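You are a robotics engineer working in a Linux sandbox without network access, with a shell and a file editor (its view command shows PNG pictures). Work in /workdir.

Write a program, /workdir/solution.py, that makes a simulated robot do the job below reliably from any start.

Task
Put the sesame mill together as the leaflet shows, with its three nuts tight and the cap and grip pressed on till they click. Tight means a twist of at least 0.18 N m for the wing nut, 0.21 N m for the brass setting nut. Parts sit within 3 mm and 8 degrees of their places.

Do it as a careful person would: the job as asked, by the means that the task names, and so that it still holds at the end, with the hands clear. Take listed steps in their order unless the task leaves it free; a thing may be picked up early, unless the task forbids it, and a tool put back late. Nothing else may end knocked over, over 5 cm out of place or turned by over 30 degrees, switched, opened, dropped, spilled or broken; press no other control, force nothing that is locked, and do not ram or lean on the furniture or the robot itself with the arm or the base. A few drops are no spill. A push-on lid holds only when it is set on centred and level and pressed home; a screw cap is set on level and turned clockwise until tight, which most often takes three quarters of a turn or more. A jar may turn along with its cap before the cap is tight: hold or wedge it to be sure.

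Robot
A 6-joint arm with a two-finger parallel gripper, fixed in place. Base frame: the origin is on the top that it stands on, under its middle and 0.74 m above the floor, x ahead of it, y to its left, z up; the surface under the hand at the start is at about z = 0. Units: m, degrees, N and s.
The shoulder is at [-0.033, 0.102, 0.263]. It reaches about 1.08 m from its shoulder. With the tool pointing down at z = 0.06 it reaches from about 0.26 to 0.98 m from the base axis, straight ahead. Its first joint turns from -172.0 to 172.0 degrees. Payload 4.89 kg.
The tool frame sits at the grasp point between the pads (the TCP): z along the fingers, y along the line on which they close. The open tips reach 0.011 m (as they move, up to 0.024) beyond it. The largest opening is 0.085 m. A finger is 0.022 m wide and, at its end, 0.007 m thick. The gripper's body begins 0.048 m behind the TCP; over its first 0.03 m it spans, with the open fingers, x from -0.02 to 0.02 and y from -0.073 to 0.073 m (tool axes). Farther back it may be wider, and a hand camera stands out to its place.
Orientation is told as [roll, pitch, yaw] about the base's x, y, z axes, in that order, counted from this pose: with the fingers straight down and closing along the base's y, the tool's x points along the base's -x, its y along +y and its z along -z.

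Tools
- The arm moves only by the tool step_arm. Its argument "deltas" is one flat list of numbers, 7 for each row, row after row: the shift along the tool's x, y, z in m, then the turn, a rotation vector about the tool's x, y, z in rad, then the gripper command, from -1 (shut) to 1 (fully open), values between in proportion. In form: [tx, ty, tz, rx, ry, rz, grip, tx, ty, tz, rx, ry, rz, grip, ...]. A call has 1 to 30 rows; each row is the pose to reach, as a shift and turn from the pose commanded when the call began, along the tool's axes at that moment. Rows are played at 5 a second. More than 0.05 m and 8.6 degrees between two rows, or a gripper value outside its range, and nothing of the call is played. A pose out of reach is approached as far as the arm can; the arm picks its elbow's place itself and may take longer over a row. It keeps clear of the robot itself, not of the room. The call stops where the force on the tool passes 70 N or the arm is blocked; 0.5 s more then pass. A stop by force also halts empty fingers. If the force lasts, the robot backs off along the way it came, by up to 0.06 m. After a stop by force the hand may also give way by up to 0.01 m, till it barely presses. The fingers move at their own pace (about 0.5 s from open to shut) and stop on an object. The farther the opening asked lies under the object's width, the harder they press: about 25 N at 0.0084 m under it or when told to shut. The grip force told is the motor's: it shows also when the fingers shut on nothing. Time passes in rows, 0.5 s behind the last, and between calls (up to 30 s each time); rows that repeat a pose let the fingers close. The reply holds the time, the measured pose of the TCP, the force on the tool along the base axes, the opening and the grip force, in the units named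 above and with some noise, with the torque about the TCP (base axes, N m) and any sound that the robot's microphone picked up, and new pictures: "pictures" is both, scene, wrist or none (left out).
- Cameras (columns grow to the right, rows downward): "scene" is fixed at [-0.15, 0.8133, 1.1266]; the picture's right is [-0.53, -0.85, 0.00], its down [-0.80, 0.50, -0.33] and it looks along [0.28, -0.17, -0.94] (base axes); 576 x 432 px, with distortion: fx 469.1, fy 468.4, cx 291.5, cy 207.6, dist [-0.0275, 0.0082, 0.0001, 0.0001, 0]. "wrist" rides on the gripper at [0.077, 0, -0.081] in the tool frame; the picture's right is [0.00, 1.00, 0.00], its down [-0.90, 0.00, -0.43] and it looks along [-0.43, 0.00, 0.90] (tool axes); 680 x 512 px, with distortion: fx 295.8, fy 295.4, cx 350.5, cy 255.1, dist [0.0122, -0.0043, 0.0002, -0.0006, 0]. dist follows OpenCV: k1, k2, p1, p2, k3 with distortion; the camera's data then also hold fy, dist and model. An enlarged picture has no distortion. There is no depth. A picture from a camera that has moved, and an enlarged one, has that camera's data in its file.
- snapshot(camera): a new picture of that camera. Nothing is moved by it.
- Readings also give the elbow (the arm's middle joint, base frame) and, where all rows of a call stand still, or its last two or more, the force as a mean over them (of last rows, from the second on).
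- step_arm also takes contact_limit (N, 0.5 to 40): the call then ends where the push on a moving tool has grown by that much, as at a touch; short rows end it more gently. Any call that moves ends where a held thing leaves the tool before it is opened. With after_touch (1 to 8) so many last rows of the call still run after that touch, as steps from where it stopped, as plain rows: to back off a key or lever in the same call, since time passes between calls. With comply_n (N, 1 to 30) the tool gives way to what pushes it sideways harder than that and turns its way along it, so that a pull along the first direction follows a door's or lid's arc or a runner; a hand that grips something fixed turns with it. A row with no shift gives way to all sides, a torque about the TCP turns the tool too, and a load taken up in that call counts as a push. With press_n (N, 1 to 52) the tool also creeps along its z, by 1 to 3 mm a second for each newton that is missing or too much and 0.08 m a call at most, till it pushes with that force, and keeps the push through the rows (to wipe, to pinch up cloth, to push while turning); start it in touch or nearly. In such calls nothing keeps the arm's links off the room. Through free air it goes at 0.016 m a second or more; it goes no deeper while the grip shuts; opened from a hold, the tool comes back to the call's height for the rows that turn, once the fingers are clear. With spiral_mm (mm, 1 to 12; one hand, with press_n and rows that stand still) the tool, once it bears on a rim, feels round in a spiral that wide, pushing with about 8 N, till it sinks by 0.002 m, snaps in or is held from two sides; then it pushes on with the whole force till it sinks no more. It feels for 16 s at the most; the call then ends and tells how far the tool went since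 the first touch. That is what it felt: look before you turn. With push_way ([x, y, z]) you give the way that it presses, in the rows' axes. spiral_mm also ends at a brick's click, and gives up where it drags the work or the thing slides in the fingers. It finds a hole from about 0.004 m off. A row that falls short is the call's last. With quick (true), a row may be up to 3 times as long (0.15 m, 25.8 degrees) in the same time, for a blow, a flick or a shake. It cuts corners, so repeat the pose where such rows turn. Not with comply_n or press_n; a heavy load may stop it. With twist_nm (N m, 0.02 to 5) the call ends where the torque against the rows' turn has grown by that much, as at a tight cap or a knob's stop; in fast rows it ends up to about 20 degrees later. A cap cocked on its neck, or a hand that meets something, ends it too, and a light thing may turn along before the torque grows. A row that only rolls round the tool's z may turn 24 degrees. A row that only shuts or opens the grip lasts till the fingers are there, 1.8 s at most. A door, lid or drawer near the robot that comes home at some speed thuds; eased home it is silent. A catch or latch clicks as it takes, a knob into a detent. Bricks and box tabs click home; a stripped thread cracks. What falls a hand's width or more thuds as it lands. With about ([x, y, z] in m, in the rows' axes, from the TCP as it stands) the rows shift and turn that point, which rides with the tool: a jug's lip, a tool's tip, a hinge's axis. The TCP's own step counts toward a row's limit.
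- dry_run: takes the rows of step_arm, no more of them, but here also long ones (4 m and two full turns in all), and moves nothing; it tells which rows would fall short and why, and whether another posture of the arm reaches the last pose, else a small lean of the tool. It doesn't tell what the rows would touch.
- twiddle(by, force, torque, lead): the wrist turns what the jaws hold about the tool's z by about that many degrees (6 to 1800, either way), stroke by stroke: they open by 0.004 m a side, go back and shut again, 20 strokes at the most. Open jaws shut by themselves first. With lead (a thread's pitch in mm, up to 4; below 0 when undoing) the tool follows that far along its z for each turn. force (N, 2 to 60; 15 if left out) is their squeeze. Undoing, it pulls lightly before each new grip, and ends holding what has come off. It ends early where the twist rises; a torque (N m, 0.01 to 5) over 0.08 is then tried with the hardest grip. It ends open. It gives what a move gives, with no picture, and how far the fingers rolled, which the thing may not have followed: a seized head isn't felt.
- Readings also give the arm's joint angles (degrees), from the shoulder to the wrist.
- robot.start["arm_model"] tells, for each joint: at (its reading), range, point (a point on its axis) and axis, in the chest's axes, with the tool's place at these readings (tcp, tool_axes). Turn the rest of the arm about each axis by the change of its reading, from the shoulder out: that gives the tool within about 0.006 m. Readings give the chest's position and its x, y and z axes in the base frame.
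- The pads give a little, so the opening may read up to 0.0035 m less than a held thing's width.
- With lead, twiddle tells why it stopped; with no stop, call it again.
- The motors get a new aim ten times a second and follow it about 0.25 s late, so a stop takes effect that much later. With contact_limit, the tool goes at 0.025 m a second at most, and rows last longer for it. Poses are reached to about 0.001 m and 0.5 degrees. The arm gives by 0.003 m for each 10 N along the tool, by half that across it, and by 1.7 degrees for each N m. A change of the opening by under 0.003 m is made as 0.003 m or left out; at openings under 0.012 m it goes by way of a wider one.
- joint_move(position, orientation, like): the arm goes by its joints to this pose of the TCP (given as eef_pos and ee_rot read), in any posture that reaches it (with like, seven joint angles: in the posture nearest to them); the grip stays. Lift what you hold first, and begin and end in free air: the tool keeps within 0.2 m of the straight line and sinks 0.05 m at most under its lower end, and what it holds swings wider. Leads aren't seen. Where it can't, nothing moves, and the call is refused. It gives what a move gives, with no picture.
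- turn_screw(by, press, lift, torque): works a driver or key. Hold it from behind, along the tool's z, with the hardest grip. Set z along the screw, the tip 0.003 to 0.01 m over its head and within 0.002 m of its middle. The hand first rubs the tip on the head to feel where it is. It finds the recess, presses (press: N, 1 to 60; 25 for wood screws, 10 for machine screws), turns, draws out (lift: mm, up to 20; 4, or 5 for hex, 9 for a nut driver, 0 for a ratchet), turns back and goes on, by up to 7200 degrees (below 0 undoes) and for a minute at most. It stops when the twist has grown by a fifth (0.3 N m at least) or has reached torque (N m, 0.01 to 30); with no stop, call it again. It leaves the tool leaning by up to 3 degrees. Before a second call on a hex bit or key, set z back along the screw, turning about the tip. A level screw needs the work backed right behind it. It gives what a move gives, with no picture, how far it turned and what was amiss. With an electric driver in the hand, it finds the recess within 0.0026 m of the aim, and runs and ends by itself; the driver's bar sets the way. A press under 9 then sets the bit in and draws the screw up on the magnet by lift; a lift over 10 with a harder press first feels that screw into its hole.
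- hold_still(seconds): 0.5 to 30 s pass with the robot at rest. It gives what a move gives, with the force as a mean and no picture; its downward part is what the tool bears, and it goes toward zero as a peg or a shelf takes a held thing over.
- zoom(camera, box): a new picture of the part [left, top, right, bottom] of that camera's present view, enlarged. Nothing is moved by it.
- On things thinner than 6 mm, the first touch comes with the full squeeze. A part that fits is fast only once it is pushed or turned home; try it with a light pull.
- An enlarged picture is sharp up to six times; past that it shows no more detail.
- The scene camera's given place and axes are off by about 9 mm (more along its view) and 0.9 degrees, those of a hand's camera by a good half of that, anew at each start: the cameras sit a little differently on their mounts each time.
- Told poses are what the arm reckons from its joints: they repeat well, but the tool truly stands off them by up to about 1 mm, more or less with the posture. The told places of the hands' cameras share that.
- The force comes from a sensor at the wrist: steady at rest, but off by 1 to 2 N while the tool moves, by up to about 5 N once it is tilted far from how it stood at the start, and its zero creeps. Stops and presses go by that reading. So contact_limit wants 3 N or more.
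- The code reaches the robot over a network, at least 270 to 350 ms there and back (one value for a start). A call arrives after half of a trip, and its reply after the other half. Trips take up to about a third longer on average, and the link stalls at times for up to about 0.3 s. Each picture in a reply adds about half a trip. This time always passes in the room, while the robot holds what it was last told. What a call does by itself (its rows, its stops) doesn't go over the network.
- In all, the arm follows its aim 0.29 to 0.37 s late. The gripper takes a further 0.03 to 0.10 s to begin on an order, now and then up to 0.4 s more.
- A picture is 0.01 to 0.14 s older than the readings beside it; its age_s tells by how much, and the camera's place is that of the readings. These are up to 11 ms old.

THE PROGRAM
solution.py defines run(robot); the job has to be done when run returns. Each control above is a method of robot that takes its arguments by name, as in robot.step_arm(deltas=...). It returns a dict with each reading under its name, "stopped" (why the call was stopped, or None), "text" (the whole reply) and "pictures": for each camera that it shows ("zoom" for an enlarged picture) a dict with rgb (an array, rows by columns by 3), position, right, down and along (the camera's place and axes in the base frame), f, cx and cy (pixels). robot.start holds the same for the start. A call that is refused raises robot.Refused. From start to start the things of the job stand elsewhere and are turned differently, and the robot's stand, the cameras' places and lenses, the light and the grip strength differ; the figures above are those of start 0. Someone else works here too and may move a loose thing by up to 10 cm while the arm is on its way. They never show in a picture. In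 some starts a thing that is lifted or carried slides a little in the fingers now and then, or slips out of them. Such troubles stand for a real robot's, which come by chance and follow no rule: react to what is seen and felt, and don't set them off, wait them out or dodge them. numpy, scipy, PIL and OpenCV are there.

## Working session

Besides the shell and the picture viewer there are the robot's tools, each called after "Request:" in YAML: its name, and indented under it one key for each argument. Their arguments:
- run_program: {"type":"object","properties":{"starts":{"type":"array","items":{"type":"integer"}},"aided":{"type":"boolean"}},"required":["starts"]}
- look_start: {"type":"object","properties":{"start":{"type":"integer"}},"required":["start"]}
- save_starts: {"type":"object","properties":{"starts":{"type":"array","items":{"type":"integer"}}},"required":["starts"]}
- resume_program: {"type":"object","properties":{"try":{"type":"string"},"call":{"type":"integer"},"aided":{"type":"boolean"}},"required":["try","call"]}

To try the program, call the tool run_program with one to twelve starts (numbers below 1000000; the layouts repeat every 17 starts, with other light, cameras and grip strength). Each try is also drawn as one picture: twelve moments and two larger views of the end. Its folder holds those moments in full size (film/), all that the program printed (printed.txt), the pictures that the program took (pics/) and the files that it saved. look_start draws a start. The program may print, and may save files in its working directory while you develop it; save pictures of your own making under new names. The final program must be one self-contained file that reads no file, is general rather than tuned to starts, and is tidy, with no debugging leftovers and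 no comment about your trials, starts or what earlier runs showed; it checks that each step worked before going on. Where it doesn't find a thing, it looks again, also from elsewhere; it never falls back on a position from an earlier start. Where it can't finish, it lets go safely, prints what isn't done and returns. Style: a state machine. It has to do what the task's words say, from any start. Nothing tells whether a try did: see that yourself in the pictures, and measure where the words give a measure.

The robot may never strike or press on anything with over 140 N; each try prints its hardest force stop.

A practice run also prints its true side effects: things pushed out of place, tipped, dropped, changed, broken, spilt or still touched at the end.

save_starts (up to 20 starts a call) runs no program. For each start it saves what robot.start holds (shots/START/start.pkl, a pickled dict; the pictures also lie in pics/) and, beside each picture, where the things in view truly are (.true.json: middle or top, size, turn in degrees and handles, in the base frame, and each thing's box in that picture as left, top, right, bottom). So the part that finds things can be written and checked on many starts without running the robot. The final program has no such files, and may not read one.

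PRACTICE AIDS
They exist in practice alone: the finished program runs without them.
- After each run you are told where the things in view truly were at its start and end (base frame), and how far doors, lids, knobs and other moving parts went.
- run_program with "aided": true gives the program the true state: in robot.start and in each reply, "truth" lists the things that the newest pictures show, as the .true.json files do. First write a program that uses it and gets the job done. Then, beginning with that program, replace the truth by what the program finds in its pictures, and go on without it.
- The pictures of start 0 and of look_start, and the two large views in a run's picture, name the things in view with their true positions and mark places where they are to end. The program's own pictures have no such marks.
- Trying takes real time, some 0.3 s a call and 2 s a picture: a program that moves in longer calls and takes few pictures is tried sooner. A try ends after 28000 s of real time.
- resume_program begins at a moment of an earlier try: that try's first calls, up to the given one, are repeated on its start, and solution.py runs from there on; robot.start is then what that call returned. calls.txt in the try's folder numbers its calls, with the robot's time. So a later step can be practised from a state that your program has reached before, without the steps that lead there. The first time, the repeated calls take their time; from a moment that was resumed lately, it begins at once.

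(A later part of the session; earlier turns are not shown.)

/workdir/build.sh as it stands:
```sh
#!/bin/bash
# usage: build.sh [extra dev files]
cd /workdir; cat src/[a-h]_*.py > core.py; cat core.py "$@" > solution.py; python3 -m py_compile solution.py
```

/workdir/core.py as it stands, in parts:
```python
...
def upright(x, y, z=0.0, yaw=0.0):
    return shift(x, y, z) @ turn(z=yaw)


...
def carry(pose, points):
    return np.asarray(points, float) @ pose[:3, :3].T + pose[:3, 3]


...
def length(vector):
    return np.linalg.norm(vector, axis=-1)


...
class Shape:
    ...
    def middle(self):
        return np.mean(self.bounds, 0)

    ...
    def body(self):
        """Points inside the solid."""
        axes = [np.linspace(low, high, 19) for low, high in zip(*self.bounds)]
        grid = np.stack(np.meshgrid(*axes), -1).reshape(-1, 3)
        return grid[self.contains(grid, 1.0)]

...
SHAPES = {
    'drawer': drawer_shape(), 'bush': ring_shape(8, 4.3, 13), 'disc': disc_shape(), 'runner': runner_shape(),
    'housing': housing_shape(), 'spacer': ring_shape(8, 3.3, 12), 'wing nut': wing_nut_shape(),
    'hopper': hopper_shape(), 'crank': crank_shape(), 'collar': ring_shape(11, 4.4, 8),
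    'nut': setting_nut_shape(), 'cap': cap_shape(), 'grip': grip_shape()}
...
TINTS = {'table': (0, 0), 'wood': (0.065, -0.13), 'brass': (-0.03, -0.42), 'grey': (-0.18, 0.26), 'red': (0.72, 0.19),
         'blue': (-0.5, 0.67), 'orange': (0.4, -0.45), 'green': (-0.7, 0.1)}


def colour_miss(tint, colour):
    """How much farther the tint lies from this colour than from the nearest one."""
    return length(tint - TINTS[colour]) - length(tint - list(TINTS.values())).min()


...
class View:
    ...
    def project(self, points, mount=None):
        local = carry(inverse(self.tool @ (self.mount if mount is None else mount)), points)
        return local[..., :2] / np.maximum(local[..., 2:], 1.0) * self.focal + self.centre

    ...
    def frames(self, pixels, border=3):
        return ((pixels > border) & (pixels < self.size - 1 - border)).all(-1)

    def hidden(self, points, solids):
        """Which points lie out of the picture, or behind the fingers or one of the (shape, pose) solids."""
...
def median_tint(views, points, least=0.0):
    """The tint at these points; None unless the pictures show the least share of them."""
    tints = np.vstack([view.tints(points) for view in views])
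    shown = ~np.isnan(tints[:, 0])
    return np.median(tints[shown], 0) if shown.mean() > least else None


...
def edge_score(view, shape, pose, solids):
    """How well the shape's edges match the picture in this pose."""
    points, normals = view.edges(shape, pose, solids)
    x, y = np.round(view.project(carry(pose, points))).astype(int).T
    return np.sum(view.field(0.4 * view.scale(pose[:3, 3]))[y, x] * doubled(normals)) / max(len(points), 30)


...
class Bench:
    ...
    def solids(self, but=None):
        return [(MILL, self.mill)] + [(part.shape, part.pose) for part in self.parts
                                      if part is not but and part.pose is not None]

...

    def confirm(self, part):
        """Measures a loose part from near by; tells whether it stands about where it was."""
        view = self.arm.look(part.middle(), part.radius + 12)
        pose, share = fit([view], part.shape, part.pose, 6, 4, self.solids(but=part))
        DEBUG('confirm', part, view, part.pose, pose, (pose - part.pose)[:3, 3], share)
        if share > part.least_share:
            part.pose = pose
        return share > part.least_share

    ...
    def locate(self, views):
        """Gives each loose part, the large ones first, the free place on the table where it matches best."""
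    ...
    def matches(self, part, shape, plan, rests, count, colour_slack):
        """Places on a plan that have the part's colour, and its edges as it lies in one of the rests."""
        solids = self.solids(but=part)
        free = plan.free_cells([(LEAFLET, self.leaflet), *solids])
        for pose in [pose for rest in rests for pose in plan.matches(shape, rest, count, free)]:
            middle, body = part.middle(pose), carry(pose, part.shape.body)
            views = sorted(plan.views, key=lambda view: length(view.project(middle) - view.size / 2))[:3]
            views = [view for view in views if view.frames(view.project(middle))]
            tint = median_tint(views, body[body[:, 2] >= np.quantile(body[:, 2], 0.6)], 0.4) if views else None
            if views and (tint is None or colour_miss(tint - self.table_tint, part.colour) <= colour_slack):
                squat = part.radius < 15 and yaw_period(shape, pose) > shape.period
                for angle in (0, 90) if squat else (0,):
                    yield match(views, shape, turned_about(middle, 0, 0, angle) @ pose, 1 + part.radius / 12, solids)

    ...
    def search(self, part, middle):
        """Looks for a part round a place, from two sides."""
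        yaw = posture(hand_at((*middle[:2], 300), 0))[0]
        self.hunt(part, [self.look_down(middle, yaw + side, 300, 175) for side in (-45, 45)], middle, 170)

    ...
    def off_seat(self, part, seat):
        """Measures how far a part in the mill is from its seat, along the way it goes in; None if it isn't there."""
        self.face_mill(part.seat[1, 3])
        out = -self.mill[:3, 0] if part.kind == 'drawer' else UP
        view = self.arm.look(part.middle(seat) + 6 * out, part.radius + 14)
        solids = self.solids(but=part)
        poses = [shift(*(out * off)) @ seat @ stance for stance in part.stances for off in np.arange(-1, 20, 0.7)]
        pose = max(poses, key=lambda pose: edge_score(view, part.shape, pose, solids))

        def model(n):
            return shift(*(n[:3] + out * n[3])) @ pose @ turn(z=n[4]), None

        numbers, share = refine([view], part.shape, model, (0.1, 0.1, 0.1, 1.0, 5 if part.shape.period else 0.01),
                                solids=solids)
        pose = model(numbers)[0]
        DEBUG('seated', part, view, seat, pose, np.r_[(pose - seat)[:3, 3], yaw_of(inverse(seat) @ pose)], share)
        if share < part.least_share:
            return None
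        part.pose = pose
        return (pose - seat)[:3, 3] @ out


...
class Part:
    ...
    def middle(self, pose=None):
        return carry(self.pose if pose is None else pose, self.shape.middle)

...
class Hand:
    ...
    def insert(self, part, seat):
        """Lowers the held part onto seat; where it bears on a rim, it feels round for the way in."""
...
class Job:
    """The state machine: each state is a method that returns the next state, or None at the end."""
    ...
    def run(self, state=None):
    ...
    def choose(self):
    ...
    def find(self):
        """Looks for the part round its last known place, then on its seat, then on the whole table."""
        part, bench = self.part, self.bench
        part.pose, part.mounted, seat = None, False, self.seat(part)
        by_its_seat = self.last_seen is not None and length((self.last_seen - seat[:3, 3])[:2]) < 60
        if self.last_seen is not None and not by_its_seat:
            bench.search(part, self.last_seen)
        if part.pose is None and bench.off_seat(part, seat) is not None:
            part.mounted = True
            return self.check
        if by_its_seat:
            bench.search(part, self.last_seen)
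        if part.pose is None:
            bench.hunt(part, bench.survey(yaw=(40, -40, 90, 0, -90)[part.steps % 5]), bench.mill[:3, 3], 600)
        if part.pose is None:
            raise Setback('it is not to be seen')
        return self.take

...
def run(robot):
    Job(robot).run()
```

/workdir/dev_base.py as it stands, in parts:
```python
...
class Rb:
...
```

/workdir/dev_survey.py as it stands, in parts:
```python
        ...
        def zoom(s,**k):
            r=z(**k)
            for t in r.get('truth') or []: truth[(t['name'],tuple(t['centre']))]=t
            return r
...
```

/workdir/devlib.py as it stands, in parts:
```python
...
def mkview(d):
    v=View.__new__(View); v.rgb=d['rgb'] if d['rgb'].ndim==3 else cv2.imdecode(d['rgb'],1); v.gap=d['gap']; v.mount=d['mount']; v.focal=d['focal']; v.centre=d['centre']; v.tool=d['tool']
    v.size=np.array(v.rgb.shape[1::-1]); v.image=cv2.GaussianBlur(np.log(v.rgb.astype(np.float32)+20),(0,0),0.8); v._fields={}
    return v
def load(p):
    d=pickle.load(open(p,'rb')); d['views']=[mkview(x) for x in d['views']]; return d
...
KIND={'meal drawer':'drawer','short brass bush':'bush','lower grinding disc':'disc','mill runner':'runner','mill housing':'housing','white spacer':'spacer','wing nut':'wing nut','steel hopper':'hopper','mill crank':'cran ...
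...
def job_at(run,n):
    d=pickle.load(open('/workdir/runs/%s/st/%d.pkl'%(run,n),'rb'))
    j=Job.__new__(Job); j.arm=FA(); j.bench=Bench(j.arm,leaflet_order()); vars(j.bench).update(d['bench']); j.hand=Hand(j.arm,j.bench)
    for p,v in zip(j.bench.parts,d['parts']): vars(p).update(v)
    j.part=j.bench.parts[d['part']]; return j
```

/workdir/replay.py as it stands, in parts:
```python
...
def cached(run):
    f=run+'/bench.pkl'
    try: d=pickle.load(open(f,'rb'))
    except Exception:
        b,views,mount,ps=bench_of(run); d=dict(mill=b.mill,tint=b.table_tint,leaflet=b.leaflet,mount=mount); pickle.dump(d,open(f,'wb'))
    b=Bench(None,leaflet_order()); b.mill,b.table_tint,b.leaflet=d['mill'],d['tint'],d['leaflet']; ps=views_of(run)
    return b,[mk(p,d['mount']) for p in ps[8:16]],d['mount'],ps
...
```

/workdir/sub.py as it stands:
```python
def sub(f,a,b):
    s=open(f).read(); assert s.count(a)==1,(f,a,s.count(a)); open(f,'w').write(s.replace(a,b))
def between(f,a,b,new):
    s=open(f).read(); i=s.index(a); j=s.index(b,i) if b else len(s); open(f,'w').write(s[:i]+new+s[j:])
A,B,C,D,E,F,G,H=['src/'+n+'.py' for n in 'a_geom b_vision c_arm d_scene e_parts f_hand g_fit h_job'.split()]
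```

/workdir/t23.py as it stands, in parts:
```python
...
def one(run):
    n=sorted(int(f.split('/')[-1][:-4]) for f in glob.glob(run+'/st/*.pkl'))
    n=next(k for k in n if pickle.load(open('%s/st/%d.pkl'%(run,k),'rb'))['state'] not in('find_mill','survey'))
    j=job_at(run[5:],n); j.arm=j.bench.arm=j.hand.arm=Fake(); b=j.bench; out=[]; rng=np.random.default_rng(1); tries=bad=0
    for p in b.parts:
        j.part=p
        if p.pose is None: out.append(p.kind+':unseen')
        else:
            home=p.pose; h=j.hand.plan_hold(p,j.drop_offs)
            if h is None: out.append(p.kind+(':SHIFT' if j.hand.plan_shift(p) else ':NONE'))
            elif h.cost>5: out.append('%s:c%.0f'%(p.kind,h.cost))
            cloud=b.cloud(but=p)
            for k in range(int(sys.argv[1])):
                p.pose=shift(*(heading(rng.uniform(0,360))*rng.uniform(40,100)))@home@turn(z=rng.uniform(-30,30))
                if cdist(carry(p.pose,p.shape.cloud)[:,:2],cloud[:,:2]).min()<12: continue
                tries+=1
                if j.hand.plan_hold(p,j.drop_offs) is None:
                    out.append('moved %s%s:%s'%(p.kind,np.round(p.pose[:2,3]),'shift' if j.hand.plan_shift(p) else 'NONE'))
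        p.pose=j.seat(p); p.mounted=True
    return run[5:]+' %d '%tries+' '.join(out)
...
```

```bash
cd /workdir; cat > t27.py <<'E'
from replay import *
core.DEBUG_FOUND=lambda *a:0
def one(run):
    b,views,mount,ps=cached(run)
    old=core.colour_miss; core.colour_miss=lambda *a:0.0 if a[1]=='brass' and False else old(*a)
    b.locate(views); o=[]
    for p in b.parts:
        if p.pose is None and p.kind=='nut': p.pose=upright(54,574)
        if p.kind in('nut','bush'):
            m=p.middle(); body=carry(p.pose,p.shape.body); pts=body[body[:,2]>=np.quantile(body[:,2],.6)]
            vs=[v for v in sorted(views,key=lambda v:length(v.project(m)-v.size/2))[:3] if v.frames(v.project(m))]
            t=median_tint(vs,pts,.4)
            rgb=[np.median(v.rgb[tuple(np.round(v.project(pts)).astype(int).clip(0,v.size-1).T[::-1])],0) for v in vs]
            o.append('%s %s miss %s rgb %s'%(p.kind,None if t is None else t-b.table_tint,None if t is None else round(old(t-b.table_tint,'brass'),2),[tuple(map(int,x)) for x in rgb]))
    return run[-3:]+' '+' | '.join(o)
from multiprocessing import Pool
for r in Pool(2).imap(one,sys.argv[1:]): print(r,flush=True)
E
OMP_NUM_THREADS=1 python3 t27.py runs/031_*
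```

```text
100 bush [-0.   -0.42] miss 0.0 rgb [(207, 181, 90), (195, 157, 69)] | nut [ 0.04 -0.56] miss 0.0 rgb [(120, 91, 33), (140, 108, 40), (156, 122, 46)]
101 bush [ 0.06 -0.53] miss 0.0 rgb [(105, 81, 31), (255, 255, 241), (107, 79, 28)] | nut [ 0.01 -0.51] miss 0.0 rgb [(219, 177, 73), (248, 206, 89)]
102 bush [ 0.   -0.44] miss 0.0 rgb [(223, 184, 88), (248, 203, 95), (163, 117, 45)] | nut [ 0.04 -0.55] miss 0.0 rgb [(147, 106, 38), (161, 119, 44), (155, 115, 42)]
103 bush [ 0.07 -0.51] miss 0.0 rgb [(128, 101, 42), (150, 122, 54), (120, 81, 23)] | nut [-0.17 -0.13] miss 0.11 rgb [(236, 237, 146), (234, 240, 159)]
104 bush [ 0.06 -0.51] miss 0.0 rgb [(139, 108, 46), (167, 130, 54), (161, 126, 52)] | nut [ 0.01 -0.5 ] miss 0.0 rgb [(254, 221, 100), (235, 198, 90), (208, 168, 72)]
105 bush [ 0.05 -0.5 ] miss 0.0 rgb [(110, 83, 33), (149, 115, 50), (127, 94, 38)] | nut [ 0.02 -0.53] miss 0.0 rgb [(185, 145, 60), (179, 141, 59)]
106 bush [ 0.02 -0.52] miss 0.0 rgb [(255, 248, 136), (184, 137, 51)] | nut None miss None rgb [(243, 187, 73), (255, 228, 106)]
107 bush [-0.01 -0.39] miss 0.0 rgb [(217, 168, 73), (206, 164, 77)] | nut [ 0.03 -0.55] miss 0.0 rgb [(127, 91, 31), (190, 144, 55), (174, 131, 49)]
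108 bush [ 0.05 -0.5 ] miss 0.0 rgb [(255, 232, 113), (147, 108, 40), (255, 251, 130)] | nut [ 0.02 -0.53] miss 0.0 rgb [(221, 166, 63), (213, 161, 61), (226, 172, 66)]
109 bush [ 0.03 -0.47] miss 0.0 rgb [(160, 133, 62), (171, 145, 68)] | nut [ 0.04 -0.55] miss 0.0 rgb [(148, 121, 51), (173, 146, 62), (174, 146, 63)]
110 bush [ 0.07 -0.53] miss 0.0 rgb [(117, 87, 33), (157, 121, 51), (104, 67, 20)] | nut [ 0.05 -0.57] miss 0.0 rgb [(125, 94, 34), (152, 114, 44)]
111 bush [-0.04 -0.36] miss 0.0 rgb [(238, 219, 129), (183, 138, 56)] | nut [ 0.  -0.5] miss 0.0 rgb [(215, 164, 66), (219, 169, 70)]
```

```bash
cd /workdir; cat > tmp/e5.py <<'E'
import sys; sys.path.insert(0,'/workdir')
from sub import *
sub(B,"""'green': (-0.7, 0.1)}
""","""'green': (-0.7, 0.1)}
GLINTS = {'brass': (-0.17, -0.15)}  # the tint where a glint burns out two of the three channels
""")
sub(B,"""    return length(tint - TINTS[colour]) - length(tint - list(TINTS.values())).min()
""","""    own = TINTS[colour], GLINTS.get(colour, TINTS[colour])
    return length(tint - own).min() - length(tint - list(TINTS.values())).min()
""")
E
python3 tmp/e5.py; cat src/[a-h]_*.py > core.py
cat > t28.py <<'E'
"""offline: seat check on pictures with the part, and with only the part before it"""
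from devlib import *
import glob,sys,re,os
OUT=[]
core.DEBUG=lambda tag,part,view,a,b,n,share: OUT.append((b,share))
class A:
    def look(s,*a): return s.v
def one(run):
    res=[]; sts=sorted(int(f.split('/')[-1][:-4]) for f in glob.glob(run+'/st/*.pkl'))
    for f in sorted(glob.glob(run+'/d*_seated_*.pkl')):
        d=pickle.load(open(f,'rb')); n=int(re.search(r'/d(\d+)_',f)[1])
        try: j=job_at(run[5:],max(s for s in sts if s<n))
        except Exception as e: continue
        b=j.bench; b.arm=A(); b.arm.v=v=mkview(d['view']); b.face_mill=lambda side:0
        if j.part.kind!=d['kind']: continue
        k=b.parts.index(j.part)
        for neg,p in [(0,j.part)]+[(1,q) for q in b.parts[k+1:k+3]]:
            if neg: j.part.pose=d['after']
            seat=d['before'] if not neg else b.mill@p.seat
            pts=carry(seat,p.shape.cloud)
            if neg and (v.frames(v.project(pts)).mean()<.9 or d['share']<.4): continue
            keep=p.pose; b.off_seat(p,seat); p.pose=keep; pose,share=OUT[-1]; sol=b.solids(but=p)
            body=carry(pose,p.shape.body); body=body[~v.hidden(body,sol)]
            t=median_tint([v],body,.3) if len(body) else None
            there=any(KIND.get(t_['name'])==p.kind and length(np.multiply(t_['centre'],1000)-p.middle(pose))<8 for t_ in d['truth'])
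            res.append((p.kind,there,share,edge_score(v,p.shape,pose,sol),np.nan if t is None else colour_miss(t-b.table_tint,p.colour),f))
    return res
from multiprocessing import Pool
cv2.setNumThreads(1)
R=sum(Pool(2).map(one,sys.argv[1:],1),[]); pickle.dump(R,open('tmp/t28.pkl','wb'))
for k in SHAPES:
    for there in (True,False):
        a=np.array([r[2:5] for r in R if r[0]==k and r[1]==there])
        if len(a): print('%-9s'%k,'yes' if there else 'no ',len(a),'share',np.percentile(a[:,0],(0,50,100)),'edge',np.percentile(a[:,1],(0,5,50,100)),'colour',np.nanpercentile(a[:,2],(0,50,100)),np.isnan(a[:,2]).sum())
E
time OMP_NUM_THREADS=1 python3 t28.py runs/030_* runs/025_* 2>&1 | tail -30
```

```text
Still running in the background as job /tmp/bash_jobs.1000/5c73f578c281 (pid 9530).
```

```bash
cd /workdir; ls runs/031_start105/pics/*.png | sed 's/.*pics.//; s/_zoom.png//' | tr '\n' ' ' | cut -c1-500; echo; sed -n '36,100p' runs/031_start105/calls.txt | awk '{printf "%s %s %s; ",$1,$2,$4}'; echo;  ls runs/031_start111/pics/*.png | sed 's/.*pics.//; s/_zoom.png//' | tr '\n' ' ' | cut -c1-300
```

```text
000_scene.png 000_wrist.png 001_scene.png 004 007 009 012 014 017 019 022 024 027 029 032 034 037 039 042 044 050 057 075 077 080 082 085 090 096 113 116 119 121 123 128 134 149 152 155 157 159 164 170 185 187 190 192 194 199 204 219 221 224 226 228 232 238 253 257 263 270 273 279 286 290 295 302 308 314 322 325 330 338 341 346 354 357 362 369 457 460 466 473 560 563 568 575 579 584 593 597 602 613 616 621 628 689 692 697 704 715 718 722 727 734 741 

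36 65.3 zoom; 37 81.1 dry_run; 38 82.2 joint_move; 39 86.7 step_arm; 40 87.1 zoom; 41 91.2 step_arm; 42 92.8 step_arm; 43 94.6 step_arm; 44 98.6 step_arm; 45 98.9 zoom; 46 100.8 step_arm; 47 102.6 step_arm; 48 104.3 step_arm; 49 105.7 hold_still; 50 106.1 dry_run; 51 107.2 joint_move; 52 111.4 step_arm; 53 115.0 step_arm; 54 116.7 step_arm; 55 118.1 step_arm; 56 119.6 step_arm; 57 121.8 step_arm; 58 126.0 step_arm; 59 126.3 zoom; 60 130.4 step_arm; 61 130.9 zoom; 62 147.5 step_arm; 63 147.9 zoom; 64 153.1 step_arm; 65 153.5 zoom; 66 158.8 step_arm; 67 159.2 zoom; 68 164.7 dry_run; 69 165.9 joint_move; 70 171.3 step_arm; 71 171.6 zoom; 72 175.8 step_arm; 73 177.4 step_arm; 74 179.2 step_arm; 75 183.6 step_arm; 76 183.9 zoom; 77 185.8 step_arm; 78 188.0 step_arm; 79 189.8 step_arm; 80 191.4 step_arm; 81 192.9 hold_still; 82 193.3 dry_run; 83 194.4 joint_move; 84 198.6 step_arm; 85 202.2 step_arm; 86 203.9 step_arm; 87 205.3 step_arm; 88 206.9 step_arm; 89 209.1 step_arm; 90 213.2 step_arm; 91 213.5 zoom; 92 217.7 step_arm; 93 218.0 zoom; 94 234.8 step_arm; 95 235.1 zoom; 96 240.3 step_arm; 97 240.7 zoom; 98 246.0 step_arm; 99 246.5 zoom; 100 252.0 dry_run; 
000_scene.png 000_wrist.png 001_scene.png 004 007 009 012 014 017 019 022 024 027 029 032 034 037 039 042 044 049 057 076 078 081 083 086 091 097 113 114 117 119 122 124 126 128 131 133 137 139 142 146 152 162 166 171 179 183 188 196 200 206 214 217 223 230 234 240 248 251 256 264 381 385 390 397 48
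```

```bash
cd /workdir; python3 - <<'E'
import cv2,numpy as np,glob
ims=[cv2.resize(cv2.imread('runs/031_start%d/pics/%03d_zoom.png'%n),(500,376)) for n in ((105,50),(105,57),(105,96),(105,134),(105,238),(111,57),(111,97),(100,57)) if glob.glob('runs/031_start%d/pics/%03d_zoom.png'%n)]
while len(ims)<8: ims.append(ims[0]*0)
cv2.imwrite('tmp/a.jpg',np.vstack([np.hstack(ims[:4]),np.hstack(ims[4:])]))
E
cat /tmp/bash_jobs.1000/5c73f578c281/stdout
```

```text
(no output)
```

View /workdir/tmp/a.jpg

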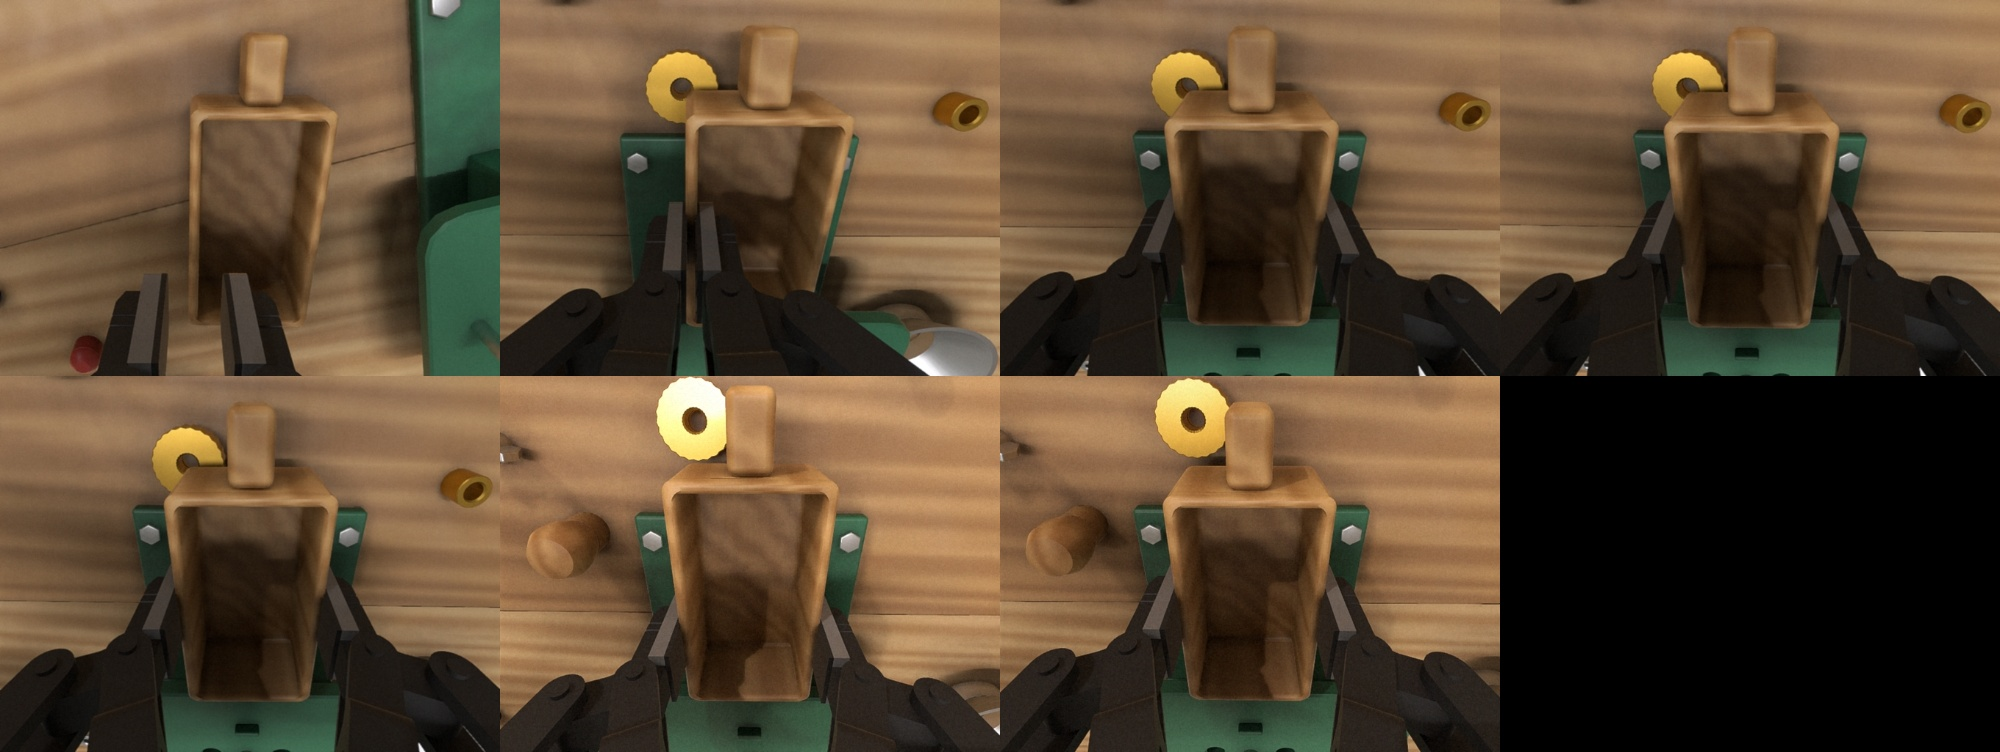

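```bash
ps aux | grep t28 | head -5 | cut -c1-140; cat /tmp/bash_jobs.1000/5c73f578c281/stdout; ls /workdir/runs/030_start0/d*seated* | wc -l
```

```text
agent     9923  0.0  0.0   4320  2652 ?        S    07:32   0:00 grep t28
40
```

```bash
cat /tmp/bash_jobs.1000/5c73f578c281/stdout; cd /workdir; cat > dev_x.py <<'E'

def run(robot):
    job=Job(Rb(robot)); choose=job.choose
    def stop():
        return None if job.bench.parts[0].done else choose()
    stop.__name__='choose'; job.choose=stop
    job.MOST_STEPS=14
    job.run()
E
./build.sh dev_base.py dev_x.py
```

```text
drawer    yes 24 share [0.44 0.58 0.76] edge [0.46 0.52 0.61 0.72] colour [0. 0. 0.] 0
bush      yes 25 share [0.77 0.87 0.97] edge [0.59 0.6  0.61 0.63] colour [0. 0. 0.] 0
bush      no  25 share [0.11 0.19 0.45] edge [-0.01 -0.    0.01  0.03] colour [0.44 0.47 0.48] 0
disc      yes 24 share [0.7  0.82 0.91] edge [0.54 0.55 0.63 0.66] colour [0. 0. 0.] 0
disc      no  49 share [0.08 0.15 0.39] edge [0.04 0.05 0.08 0.1 ] colour [0.48 0.5  0.52] 0
runner    yes 23 share [0.59 0.65 0.81] edge [0.61 0.61 0.63 0.65] colour [0. 0. 0.] 0
runner    no  8 share [0.16 0.2  0.33] edge [0.02 0.02 0.03 0.05] colour [0.   0.01 0.02] 0
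housing   yes 23 share [0.56 0.62 0.65] edge [0.62 0.65 0.68 0.71] colour [0. 0. 0.] 0
housing   no  47 share [0.09 0.15 0.29] edge [-0.01 -0.    0.01  0.03] colour [0.85 1.29 1.35] 0
spacer    yes 45 share [0.68 0.74 0.83] edge [0.51 0.51 0.54 0.58] colour [0. 0. 0.] 0
spacer    no  70 share [0.13 0.24 0.74] edge [-0.02 -0.01  0.03  0.52] colour [0.   0.03 0.52] 0
wing nut  yes 92 share [0.65 0.76 0.84] edge [0.34 0.35 0.4  0.45] colour [0.   0.   0.06] 0
wing nut  no  57 share [0.12 0.32 0.77] edge [0.02 0.05 0.06 0.41] colour [0.   0.   0.51] 0
hopper    yes 22 share [0.79 0.89 0.92] edge [0.67 0.67 0.69 0.73] colour [0. 0. 0.] 0
hopper    no  1 share [0.25 0.25 0.25] edge [0.05 0.05 0.05 0.05] colour [0.12 0.12 0.12] 0
crank     yes 22 share [0.5  0.55 0.64] edge [0.43 0.46 0.5  0.53] colour [0. 0. 0.] 0
crank     no  22 share [0.22 0.27 0.42] edge [0.09 0.1  0.13 0.2 ] colour [0. 0. 0.] 0
collar    yes 22 share [0.69 0.74 0.81] edge [0.37 0.38 0.41 0.45] colour [0. 0. 0.] 0
collar    no  44 share [0.24 0.4  0.63] edge [-0.05 -0.04  0.03  0.2 ] colour [0.47 0.52 0.52] 0
nut       yes 44 share [0.73 0.83 0.9 ] edge [0.4  0.41 0.46 0.5 ] colour [0. 0. 0.] 0
nut       no  44 share [0.21 0.35 0.57] edge [-0.01 -0.    0.09  0.21] colour [0.26 0.38 0.41] 0
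cap       yes 44 share [0.91 0.95 0.98] edge [0.42 0.43 0.45 0.49] colour [0. 0. 0.] 0
cap       no  66 share [0.12 0.39 1.  ] edge [0.   0.01 0.1  0.29] colour [0.81 0.87 0.9 ] 3
grip      yes 44 share [0.45 0.61 0.73] edge [0.19 0.3  0.38 0.43] colour [0. 0. 0.] 0
```

Request:
run_program:
  starts: [105,111]
  aided: true

```text
start 105: the program crashed; ended at 0 s after 0 calls; force stops 0; side effects: none; picture: runs/032_start105/film.png
truly, at the start (base frame, m): meal drawer middle [0.188, 0.466, 0.017], turned -106.0 degrees; short brass bush middle [0.112, 0.704, 0.007], turned -117.0 degrees; lower grinding disc middle [0.034, 0.795, 0.006], turned -130.0 degrees; mill runner middle [0.169, 0.829, 0.033], turned -82.0 degrees; mill housing middle [0.387, 0.894, 0.022], turned -94.0 degrees; white spacer middle [0.211, 0.236, 0.006], turned -81.0 degrees; white spacer middle [0.27, 0.218, 0.006], turned -78.0 degrees; steel hopper middle [0.277, 0.721, 0.016], turned -79.0 degrees; mill crank middle [0.383, 0.384, 0.012], turned -58.0 degrees; blue collar middle [0.215, 0.317, 0.004], turned -66.0 degrees; wing nut middle [0.328, 0.473, 0.01], turned -120.0 degrees; wing nut middle [0.307, 0.401, 0.01], turned -122.0 degrees; crank grip middle [0.05, 0.52, 0.018], turned -96.0 degrees; brass setting nut middle [0.1, 0.572, 0.007], turned -98.0 degrees; axle cap middle [0.264, 0.359, 0.008], turned -121.0 degrees; mill leaflet middle [0.546, 0.542, 0.133], turned -87.0 degrees
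truly, at the end (base frame, m): meal drawer middle [0.188, 0.466, 0.017], turned -106.0 degrees; short brass bush middle [0.112, 0.704, 0.007], turned -117.0 degrees; lower grinding disc middle [0.034, 0.795, 0.006], turned -130.0 degrees; mill runner middle [0.169, 0.829, 0.033], turned -82.0 degrees; mill housing middle [0.387, 0.894, 0.022], turned -94.0 degrees; white spacer middle [0.211, 0.236, 0.006], turned -81.0 degrees; white spacer middle [0.27, 0.218, 0.006], turned -78.0 degrees; steel hopper middle [0.277, 0.721, 0.016], turned -79.0 degrees; mill crank middle [0.383, 0.384, 0.012], turned -58.0 degrees; blue collar middle [0.215, 0.317, 0.004], turned -66.0 degrees; wing nut middle [0.328, 0.473, 0.01], turned -120.0 degrees; wing nut middle [0.307, 0.401, 0.01], turned -122.0 degrees; crank grip middle [0.05, 0.52, 0.018], turned -96.0 degrees; brass setting nut middle [0.1, 0.572, 0.007], turned -98.0 degrees; axle cap middle [0.264, 0.359, 0.008], turned -121.0 degrees; mill leaflet middle [0.546, 0.542, 0.133], turned -87.0 degrees
Traceback (most recent call last):
  File "solution.py", line 2034, in run
    job.run()
    ~~~~~~~^^
  File "solution.py", line 1759, in run
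    DEBUG_STATE(self, state)
    ~~~~~~~~~~~^^^^^^^^^^^^^
  File "solution.py", line 1995, in DEBUG_STATE
    os.makedirs('st',exist_ok=True); pickle.dump(d,open('st/%d.pkl'%rb.n,'wb')); job.arm.robot=rb; job.troubles=ref; job.arm.reply=rep
                                     ~~~~~~~~~~~^^^^^^^^^^^^^^^^^^^^^^^^^^^^^^^
AttributeError: Can't get local object 'run.<locals>.stop'

start 111: the program crashed; ended at 0 s after 0 calls; force stops 0; side effects: none; picture: runs/032_start111/film.png
truly, at the start (base frame, m): meal drawer middle [0.297, 0.447, 0.017], turned -94.0 degrees; short brass bush middle [0.051, 0.668, 0.007], turned -129.0 degrees; lower grinding disc middle [0.168, 0.794, 0.006], turned -101.0 degrees; mill runner middle [0.058, 0.801, 0.033], turned -93.0 degrees; mill housing middle [0.28, 0.955, 0.022], turned -77.0 degrees; white spacer middle [0.247, 0.288, 0.006], turned -111.0 degrees; white spacer middle [0.228, 0.225, 0.006], turned -68.0 degrees; steel hopper middle [0.278, 0.765, 0.016], turned -82.0 degrees; mill crank middle [0.304, 0.352, 0.012], turned -76.0 degrees; blue collar middle [0.238, 0.349, 0.004], turned -61.0 degrees; wing nut middle [0.093, 0.479, 0.01], turned -100.0 degrees; wing nut middle [0.096, 0.424, 0.01], turned -78.0 degrees; crank grip middle [0.137, 0.511, 0.018], turned -108.0 degrees; brass setting nut middle [0.081, 0.576, 0.007], turned -88.0 degrees; axle cap middle [0.203, 0.4, 0.008], turned -113.0 degrees
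truly, at the end (base frame, m): meal drawer middle [0.297, 0.447, 0.017], turned -94.0 degrees; short brass bush middle [0.051, 0.668, 0.007], turned -129.0 degrees; lower grinding disc middle [0.168, 0.794, 0.006], turned -101.0 degrees; mill runner middle [0.058, 0.801, 0.033], turned -93.0 degrees; mill housing middle [0.28, 0.955, 0.022], turned -77.0 degrees; white spacer middle [0.247, 0.288, 0.006], turned -111.0 degrees; white spacer middle [0.228, 0.225, 0.006], turned -68.0 degrees; steel hopper middle [0.278, 0.765, 0.016], turned -82.0 degrees; mill crank middle [0.304, 0.352, 0.012], turned -76.0 degrees; blue collar middle [0.238, 0.349, 0.004], turned -61.0 degrees; wing nut middle [0.093, 0.479, 0.01], turned -100.0 degrees; wing nut middle [0.096, 0.424, 0.01], turned -78.0 degrees; crank grip middle [0.137, 0.511, 0.018], turned -108.0 degrees; brass setting nut middle [0.081, 0.576, 0.007], turned -88.0 degrees; axle cap middle [0.203, 0.4, 0.008], turned -113.0 degrees
Traceback (most recent call last):
  File "solution.py", line 2034, in run
    job.run()
    ~~~~~~~^^
  File "solution.py", line 1759, in run
    DEBUG_STATE(self, state)
    ~~~~~~~~~~~^^^^^^^^^^^^^
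  File "solution.py", line 1995, in DEBUG_STATE
    os.makedirs('st',exist_ok=True); pickle.dump(d,open('st/%d.pkl'%rb.n,'wb')); job.arm.robot=rb; job.troubles=ref; job.arm.reply=rep
                                     ~~~~~~~~~~~^^^^^^^^^^^^^^^^^^^^^^^^^^^^^^^
AttributeError: Can't get local object 'run.<locals>.stop'
```

```bash
cd /workdir; python3 - <<'E'
import pickle
R=pickle.load(open('tmp/t28.pkl','rb'))
for r in R:
    if (not r[1] and r[3]>.22 and r[0]!='cap') or (r[1] and r[3]<.32): print(r[0],r[1],*['%.2f'%x for x in r[2:5]],r[5])
E
cat > tmp/e6.py <<'E'
import sys; sys.path.insert(0,'/workdir')
from sub import *
sub(D,'''        if share < part.least_share:
            return None
        part.pose = pose
''','''        body = carry(pose, part.shape.body)
        if (share < part.least_share or edge_score(view, part.shape, pose, solids) < part.least_share / 2
                or not self.coloured_like(part, [view], body[~view.hidden(body, solids)], 0.2)):
            return None
        part.pose = pose
''')
sub(D,'''            tint = median_tint(views, body[body[:, 2] >= np.quantile(body[:, 2], 0.6)], 0.4) if views else None
            if views and (tint is None or colour_miss(tint - self.table_tint, part.colour) <= colour_slack):
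''','''            top = body[body[:, 2] >= np.quantile(body[:, 2], 0.6)]
            if views and self.coloured_like(part, views, top, colour_slack):
''')
sub(D,'''    def confirm(self, part):
''','''    def coloured_like(self, part, views, points, slack):
        """Whether these points have the part's colour, as far as the pictures show it."""
        tint = median_tint(views, points, 0.4) if len(points) else None
        return tint is None or colour_miss(tint - self.table_tint, part.colour) <= slack

    def confirm(self, part):
''')
sub(H,'''        if part.pose is None and bench.off_seat(part, seat) is not None:
''','''        if part.pose is None and self.last_seen is not None and bench.off_seat(part, seat) is not None:
''')
E
python3 tmp/e6.py
cat > dev_x.py <<'E'

class Short(Job):
    MOST_STEPS=14
    def choose(self):
        return None if self.bench.parts[0].done else Job.choose(self)
def run(robot):
    Short(Rb(robot)).run()
E
./build.sh dev_base.py dev_x.py
```

```text
spacer False 0.74 0.52 0.00 runs/030_start34/d189_seated_spacer.pkl
wing nut False 0.77 0.41 0.00 runs/030_start34/d204_seated_wingnut.pkl
grip True 0.52 0.19 0.00 runs/030_start35/d527_seated_grip.pkl
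grip True 0.61 0.29 0.00 runs/030_start35/d535_seated_grip.pkl
grip True 0.55 0.28 0.00 runs/025_start12/d516_seated_grip.pkl
```

Request:
run_program:
  starts: [105,111]
  aided: true

```text
start 105: the program ran to its end; ended at 129 s after 60 calls; force stops 0; side effects: none; picture: runs/033_start105/film.png
truly, at the start (base frame, m): meal drawer middle [0.188, 0.466, 0.017], turned -106.0 degrees; short brass bush middle [0.112, 0.704, 0.007], turned -117.0 degrees; lower grinding disc middle [0.034, 0.795, 0.006], turned -130.0 degrees; mill runner middle [0.169, 0.829, 0.033], turned -82.0 degrees; mill housing middle [0.387, 0.894, 0.022], turned -94.0 degrees; white spacer middle [0.211, 0.236, 0.006], turned -81.0 degrees; white spacer middle [0.27, 0.218, 0.006], turned -78.0 degrees; steel hopper middle [0.277, 0.721, 0.016], turned -79.0 degrees; mill crank middle [0.383, 0.384, 0.012], turned -58.0 degrees; blue collar middle [0.215, 0.317, 0.004], turned -66.0 degrees; wing nut middle [0.328, 0.473, 0.01], turned -120.0 degrees; wing nut middle [0.307, 0.401, 0.01], turned -122.0 degrees; crank grip middle [0.05, 0.52, 0.018], turned -96.0 degrees; brass setting nut middle [0.1, 0.572, 0.007], turned -98.0 degrees; axle cap middle [0.264, 0.359, 0.008], turned -121.0 degrees; mill leaflet middle [0.546, 0.542, 0.133], turned -87.0 degrees
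truly, at the end (base frame, m): meal drawer middle [0.239, 0.6, 0.025], turned -90.0 degrees; short brass bush middle [0.112, 0.704, 0.007], turned -117.0 degrees; lower grinding disc middle [0.034, 0.795, 0.006], turned -130.0 degrees; mill runner middle [0.169, 0.829, 0.033], turned -82.0 degrees; mill housing middle [0.387, 0.894, 0.022], turned -94.0 degrees; white spacer middle [0.211, 0.236, 0.006], turned -81.0 degrees; white spacer middle [0.27, 0.218, 0.006], turned -78.0 degrees; steel hopper middle [0.277, 0.721, 0.016], turned -79.0 degrees; mill crank middle [0.383, 0.384, 0.012], turned -58.0 degrees; blue collar middle [0.215, 0.317, 0.004], turned -66.0 degrees; wing nut middle [0.328, 0.473, 0.01], turned -120.0 degrees; wing nut middle [0.307, 0.401, 0.01], turned -122.0 degrees; crank grip middle [0.05, 0.52, 0.018], turned -96.0 degrees; brass setting nut middle [0.1, 0.572, 0.007], turned -99.0 degrees; axle cap middle [0.264, 0.359, 0.008], turned -121.0 degrees; mill leaflet middle [0.546, 0.542, 0.133], turned -87.0 degrees

start 111: the program ran to its end; ended at 124 s after 59 calls; force stops 0; side effects: none; picture: runs/033_start111/film.png
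truly, at the start (base frame, m): meal drawer middle [0.297, 0.447, 0.017], turned -94.0 degrees; short brass bush middle [0.051, 0.668, 0.007], turned -129.0 degrees; lower grinding disc middle [0.168, 0.794, 0.006], turned -101.0 degrees; mill runner middle [0.058, 0.801, 0.033], turned -93.0 degrees; mill housing middle [0.28, 0.955, 0.022], turned -77.0 degrees; white spacer middle [0.247, 0.288, 0.006], turned -111.0 degrees; white spacer middle [0.228, 0.225, 0.006], turned -68.0 degrees; steel hopper middle [0.278, 0.765, 0.016], turned -82.0 degrees; mill crank middle [0.304, 0.352, 0.012], turned -76.0 degrees; blue collar middle [0.238, 0.349, 0.004], turned -61.0 degrees; wing nut middle [0.093, 0.479, 0.01], turned -100.0 degrees; wing nut middle [0.096, 0.424, 0.01], turned -78.0 degrees; crank grip middle [0.137, 0.511, 0.018], turned -108.0 degrees; brass setting nut middle [0.081, 0.576, 0.007], turned -88.0 degrees; axle cap middle [0.203, 0.4, 0.008], turned -113.0 degrees
truly, at the end (base frame, m): meal drawer middle [0.238, 0.6, 0.025], turned -90.0 degrees; short brass bush middle [0.051, 0.668, 0.007], turned -129.0 degrees; lower grinding disc middle [0.168, 0.794, 0.006], turned -101.0 degrees; mill runner middle [0.058, 0.801, 0.033], turned -93.0 degrees; mill housing middle [0.28, 0.955, 0.022], turned -77.0 degrees; white spacer middle [0.247, 0.288, 0.006], turned -111.0 degrees; white spacer middle [0.228, 0.225, 0.006], turned -68.0 degrees; steel hopper middle [0.278, 0.765, 0.016], turned -82.0 degrees; mill crank middle [0.304, 0.352, 0.012], turned -76.0 degrees; blue collar middle [0.238, 0.349, 0.004], turned -61.0 degrees; wing nut middle [0.093, 0.479, 0.01], turned -100.0 degrees; wing nut middle [0.096, 0.424, 0.01], turned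 -78.0 degrees; crank grip middle [0.137, 0.511, 0.018], turned -108.0 degrees; brass setting nut middle [0.075, 0.577, 0.007], turned -88.0 degrees; axle cap middle [0.203, 0.4, 0.008], turned -113.0 degrees; mill leaflet middle [0.551, 0.701, 0.133], turned -89.0 degrees
```

```bash
cd /workdir; for s in 105 111; do grep -A1 -E "^(46|47|48|49|50) " runs/033_start$s/replies.txt | grep -v '^--' | sed 's/| joint angles.*chest axes[^|]*//; s/| gripper_force[^|]*//' | cut -c1-330; grep inspect runs/033_start$s/log.txt | cut -c1-200; echo; done
```

```text
46 step_arm {'deltas': 3}
   time: 98.0 | eef_pos: [0.1447, 0.5755, 0.0738] | ee_rot: [0.0, -0.1, -0.7] | contact_force: [-0.5, 0.3, 0.8] | mean force: [-0.65, 0.22, 0.87] | torque: [-0.04, -0.07, 0.02] | finger_gap: 0.004 
47 step_arm {'deltas': 6}
   time: 100.2 | eef_pos: [0.1443, 0.576, 0.0735] | ee_rot: [0.0, -0.1, -0.7] | contact_force: [-0.4, -0.2, 0.4] | mean force: [-0.45, -0.04, 0.28] | torque: [0.02, -0.06, 0.0] | finger_gap: 0.004 
48 step_arm {'deltas': 5, 'contact_limit': 7}
   time: 102.1 | eef_pos: [0.1452, 0.5768, 0.0597] | ee_rot: [0.0, -0.1, -0.7] | contact_force: [0.2, -0.5, 0.2] | torque: [0.06, 0.03, 0.0] | finger_gap: 0.004 | stopped in row 5: the force on the tool changed by as much as was asked; the commanded pose now lies on the row's line, as far along as the tool got
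49 step_arm {'deltas': 8, 'contact_limit': 9}
   time: 104.7 | eef_pos: [0.1768, 0.5767, 0.0591] | ee_rot: [0.0, 0.0, -0.6] | contact_force: [0.2, 1.0, -1.7] | torque: [-0.08, 0.0, 0.01] | finger_gap: 0.004 
50 step_arm {'deltas': 3, 'contact_limit': 5}
   time: 106.1 | eef_pos: [0.177, 0.5767, 0.0558] | ee_rot: [0.0, -0.1, -0.7] | contact_force: [-0.4, -0.6, 0.9] | torque: [0.08, -0.06, 0.0] | finger_gap: 0.004 | stopped in row 3: the force on the tool changed by as much as was asked; the commanded pose now lies on the row's line, as far along as the tool got
45   inspect drawer [ 0.02 -0.21 -0.08  0.26  0.73] 0.5 | est [132.4 599.4  45. ] true [133 600  45] t0 y-90.0 z[0.028, 0.062]

46 step_arm {'deltas': 3}
   time: 95.5 | eef_pos: [0.1589, 0.5997, 0.0606] | ee_rot: [0.2, -0.1, -0.1] | contact_force: [-0.6, -0.5, -0.8] | mean force: [-0.44, -0.37, -0.59] | torque: [0.06, -0.09, 0.02] | finger_gap: 0.0519 
47 step_arm {'deltas': 5, 'contact_limit': 7}
   time: 97.4 | eef_pos: [0.1602, 0.5998, 0.045] | ee_rot: [0.2, -0.1, -0.1] | contact_force: [-0.7, -0.1, -0.3] | torque: [0.03, -0.09, 0.01] | finger_gap: 0.0519 | stopped in row 5: the force on the tool changed by as much as was asked; the commanded pose now lies on the row's line, as far along as the tool got
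48 step_arm {'deltas': 5, 'contact_limit': 9}
   time: 99.3 | eef_pos: [0.1774, 0.6, 0.0452] | ee_rot: [0.2, 0.0, -0.1] | contact_force: [-0.8, -0.7, -1.3] | torque: [0.1, -0.14, 0.02] | finger_gap: 0.0519 
49 step_arm {'deltas': 3, 'contact_limit': 5}
   time: 100.8 | eef_pos: [0.1773, 0.6002, 0.0414] | ee_rot: [0.2, -0.1, -0.1] | contact_force: [-1.0, -0.5, 0.6] | torque: [0.06, -0.14, 0.02] | finger_gap: 0.0519 | stopped in row 3: the force on the tool changed by as much as was asked; the commanded pose now lies on the row's line, as far along as the tool got
50 step_arm {'deltas': 2}
   time: 102.3 | eef_pos: [0.1773, 0.6002, 0.0414] | ee_rot: [0.2, -0.1, -0.1] | contact_force: [-0.4, -0.3, 0.2] | mean force: [-0.34, -0.25, 0.23] | torque: [0.06, -0.05, 0.03] | finger_gap: 0.0627 
45   inspect drawer [ 0.55 -0.58 -0.24  0.51  0.01] 0.73 | est [131.6 599.6  45.3] true [132 600  44] t0 y-90.0 z[0.027, 0.062]
```

```bash
cd /workdir; ls runs/031_start102/pics/*.png | sed 's/.*pics.//; s/_zoom.png//' | tr '\n' ' ' | cut -c1-400; python3 - <<'E'
import cv2,numpy as np,glob
fs=sorted(glob.glob('runs/031_start102/pics/*zoom.png'))[26:]
ims=[]
for f in fs[:6]+fs[-16:-10]:
    im=cv2.resize(cv2.imread(f),(330,248)); cv2.putText(im,f[-12:-9],(5,20),0,.7,(0,255,255),2); ims.append(im)
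cv2.imwrite('tmp/a.jpg',np.vstack([np.hstack(ims[:6]),np.hstack(ims[6:])]))
E
```

```text
000_scene.png 000_wrist.png 001_scene.png 005 008 010 013 015 018 020 023 025 028 030 033 035 038 040 043 045 050 058 080 085 092 103 107 115 123 127 133 154 160 167 176 179 185 192 197 203 211 215 221 228 320 323 329 336 424 428 433 441 444 450 460 464 469 477 480 485 492 565 568 573 580 593 596 599 604 613 624 
```

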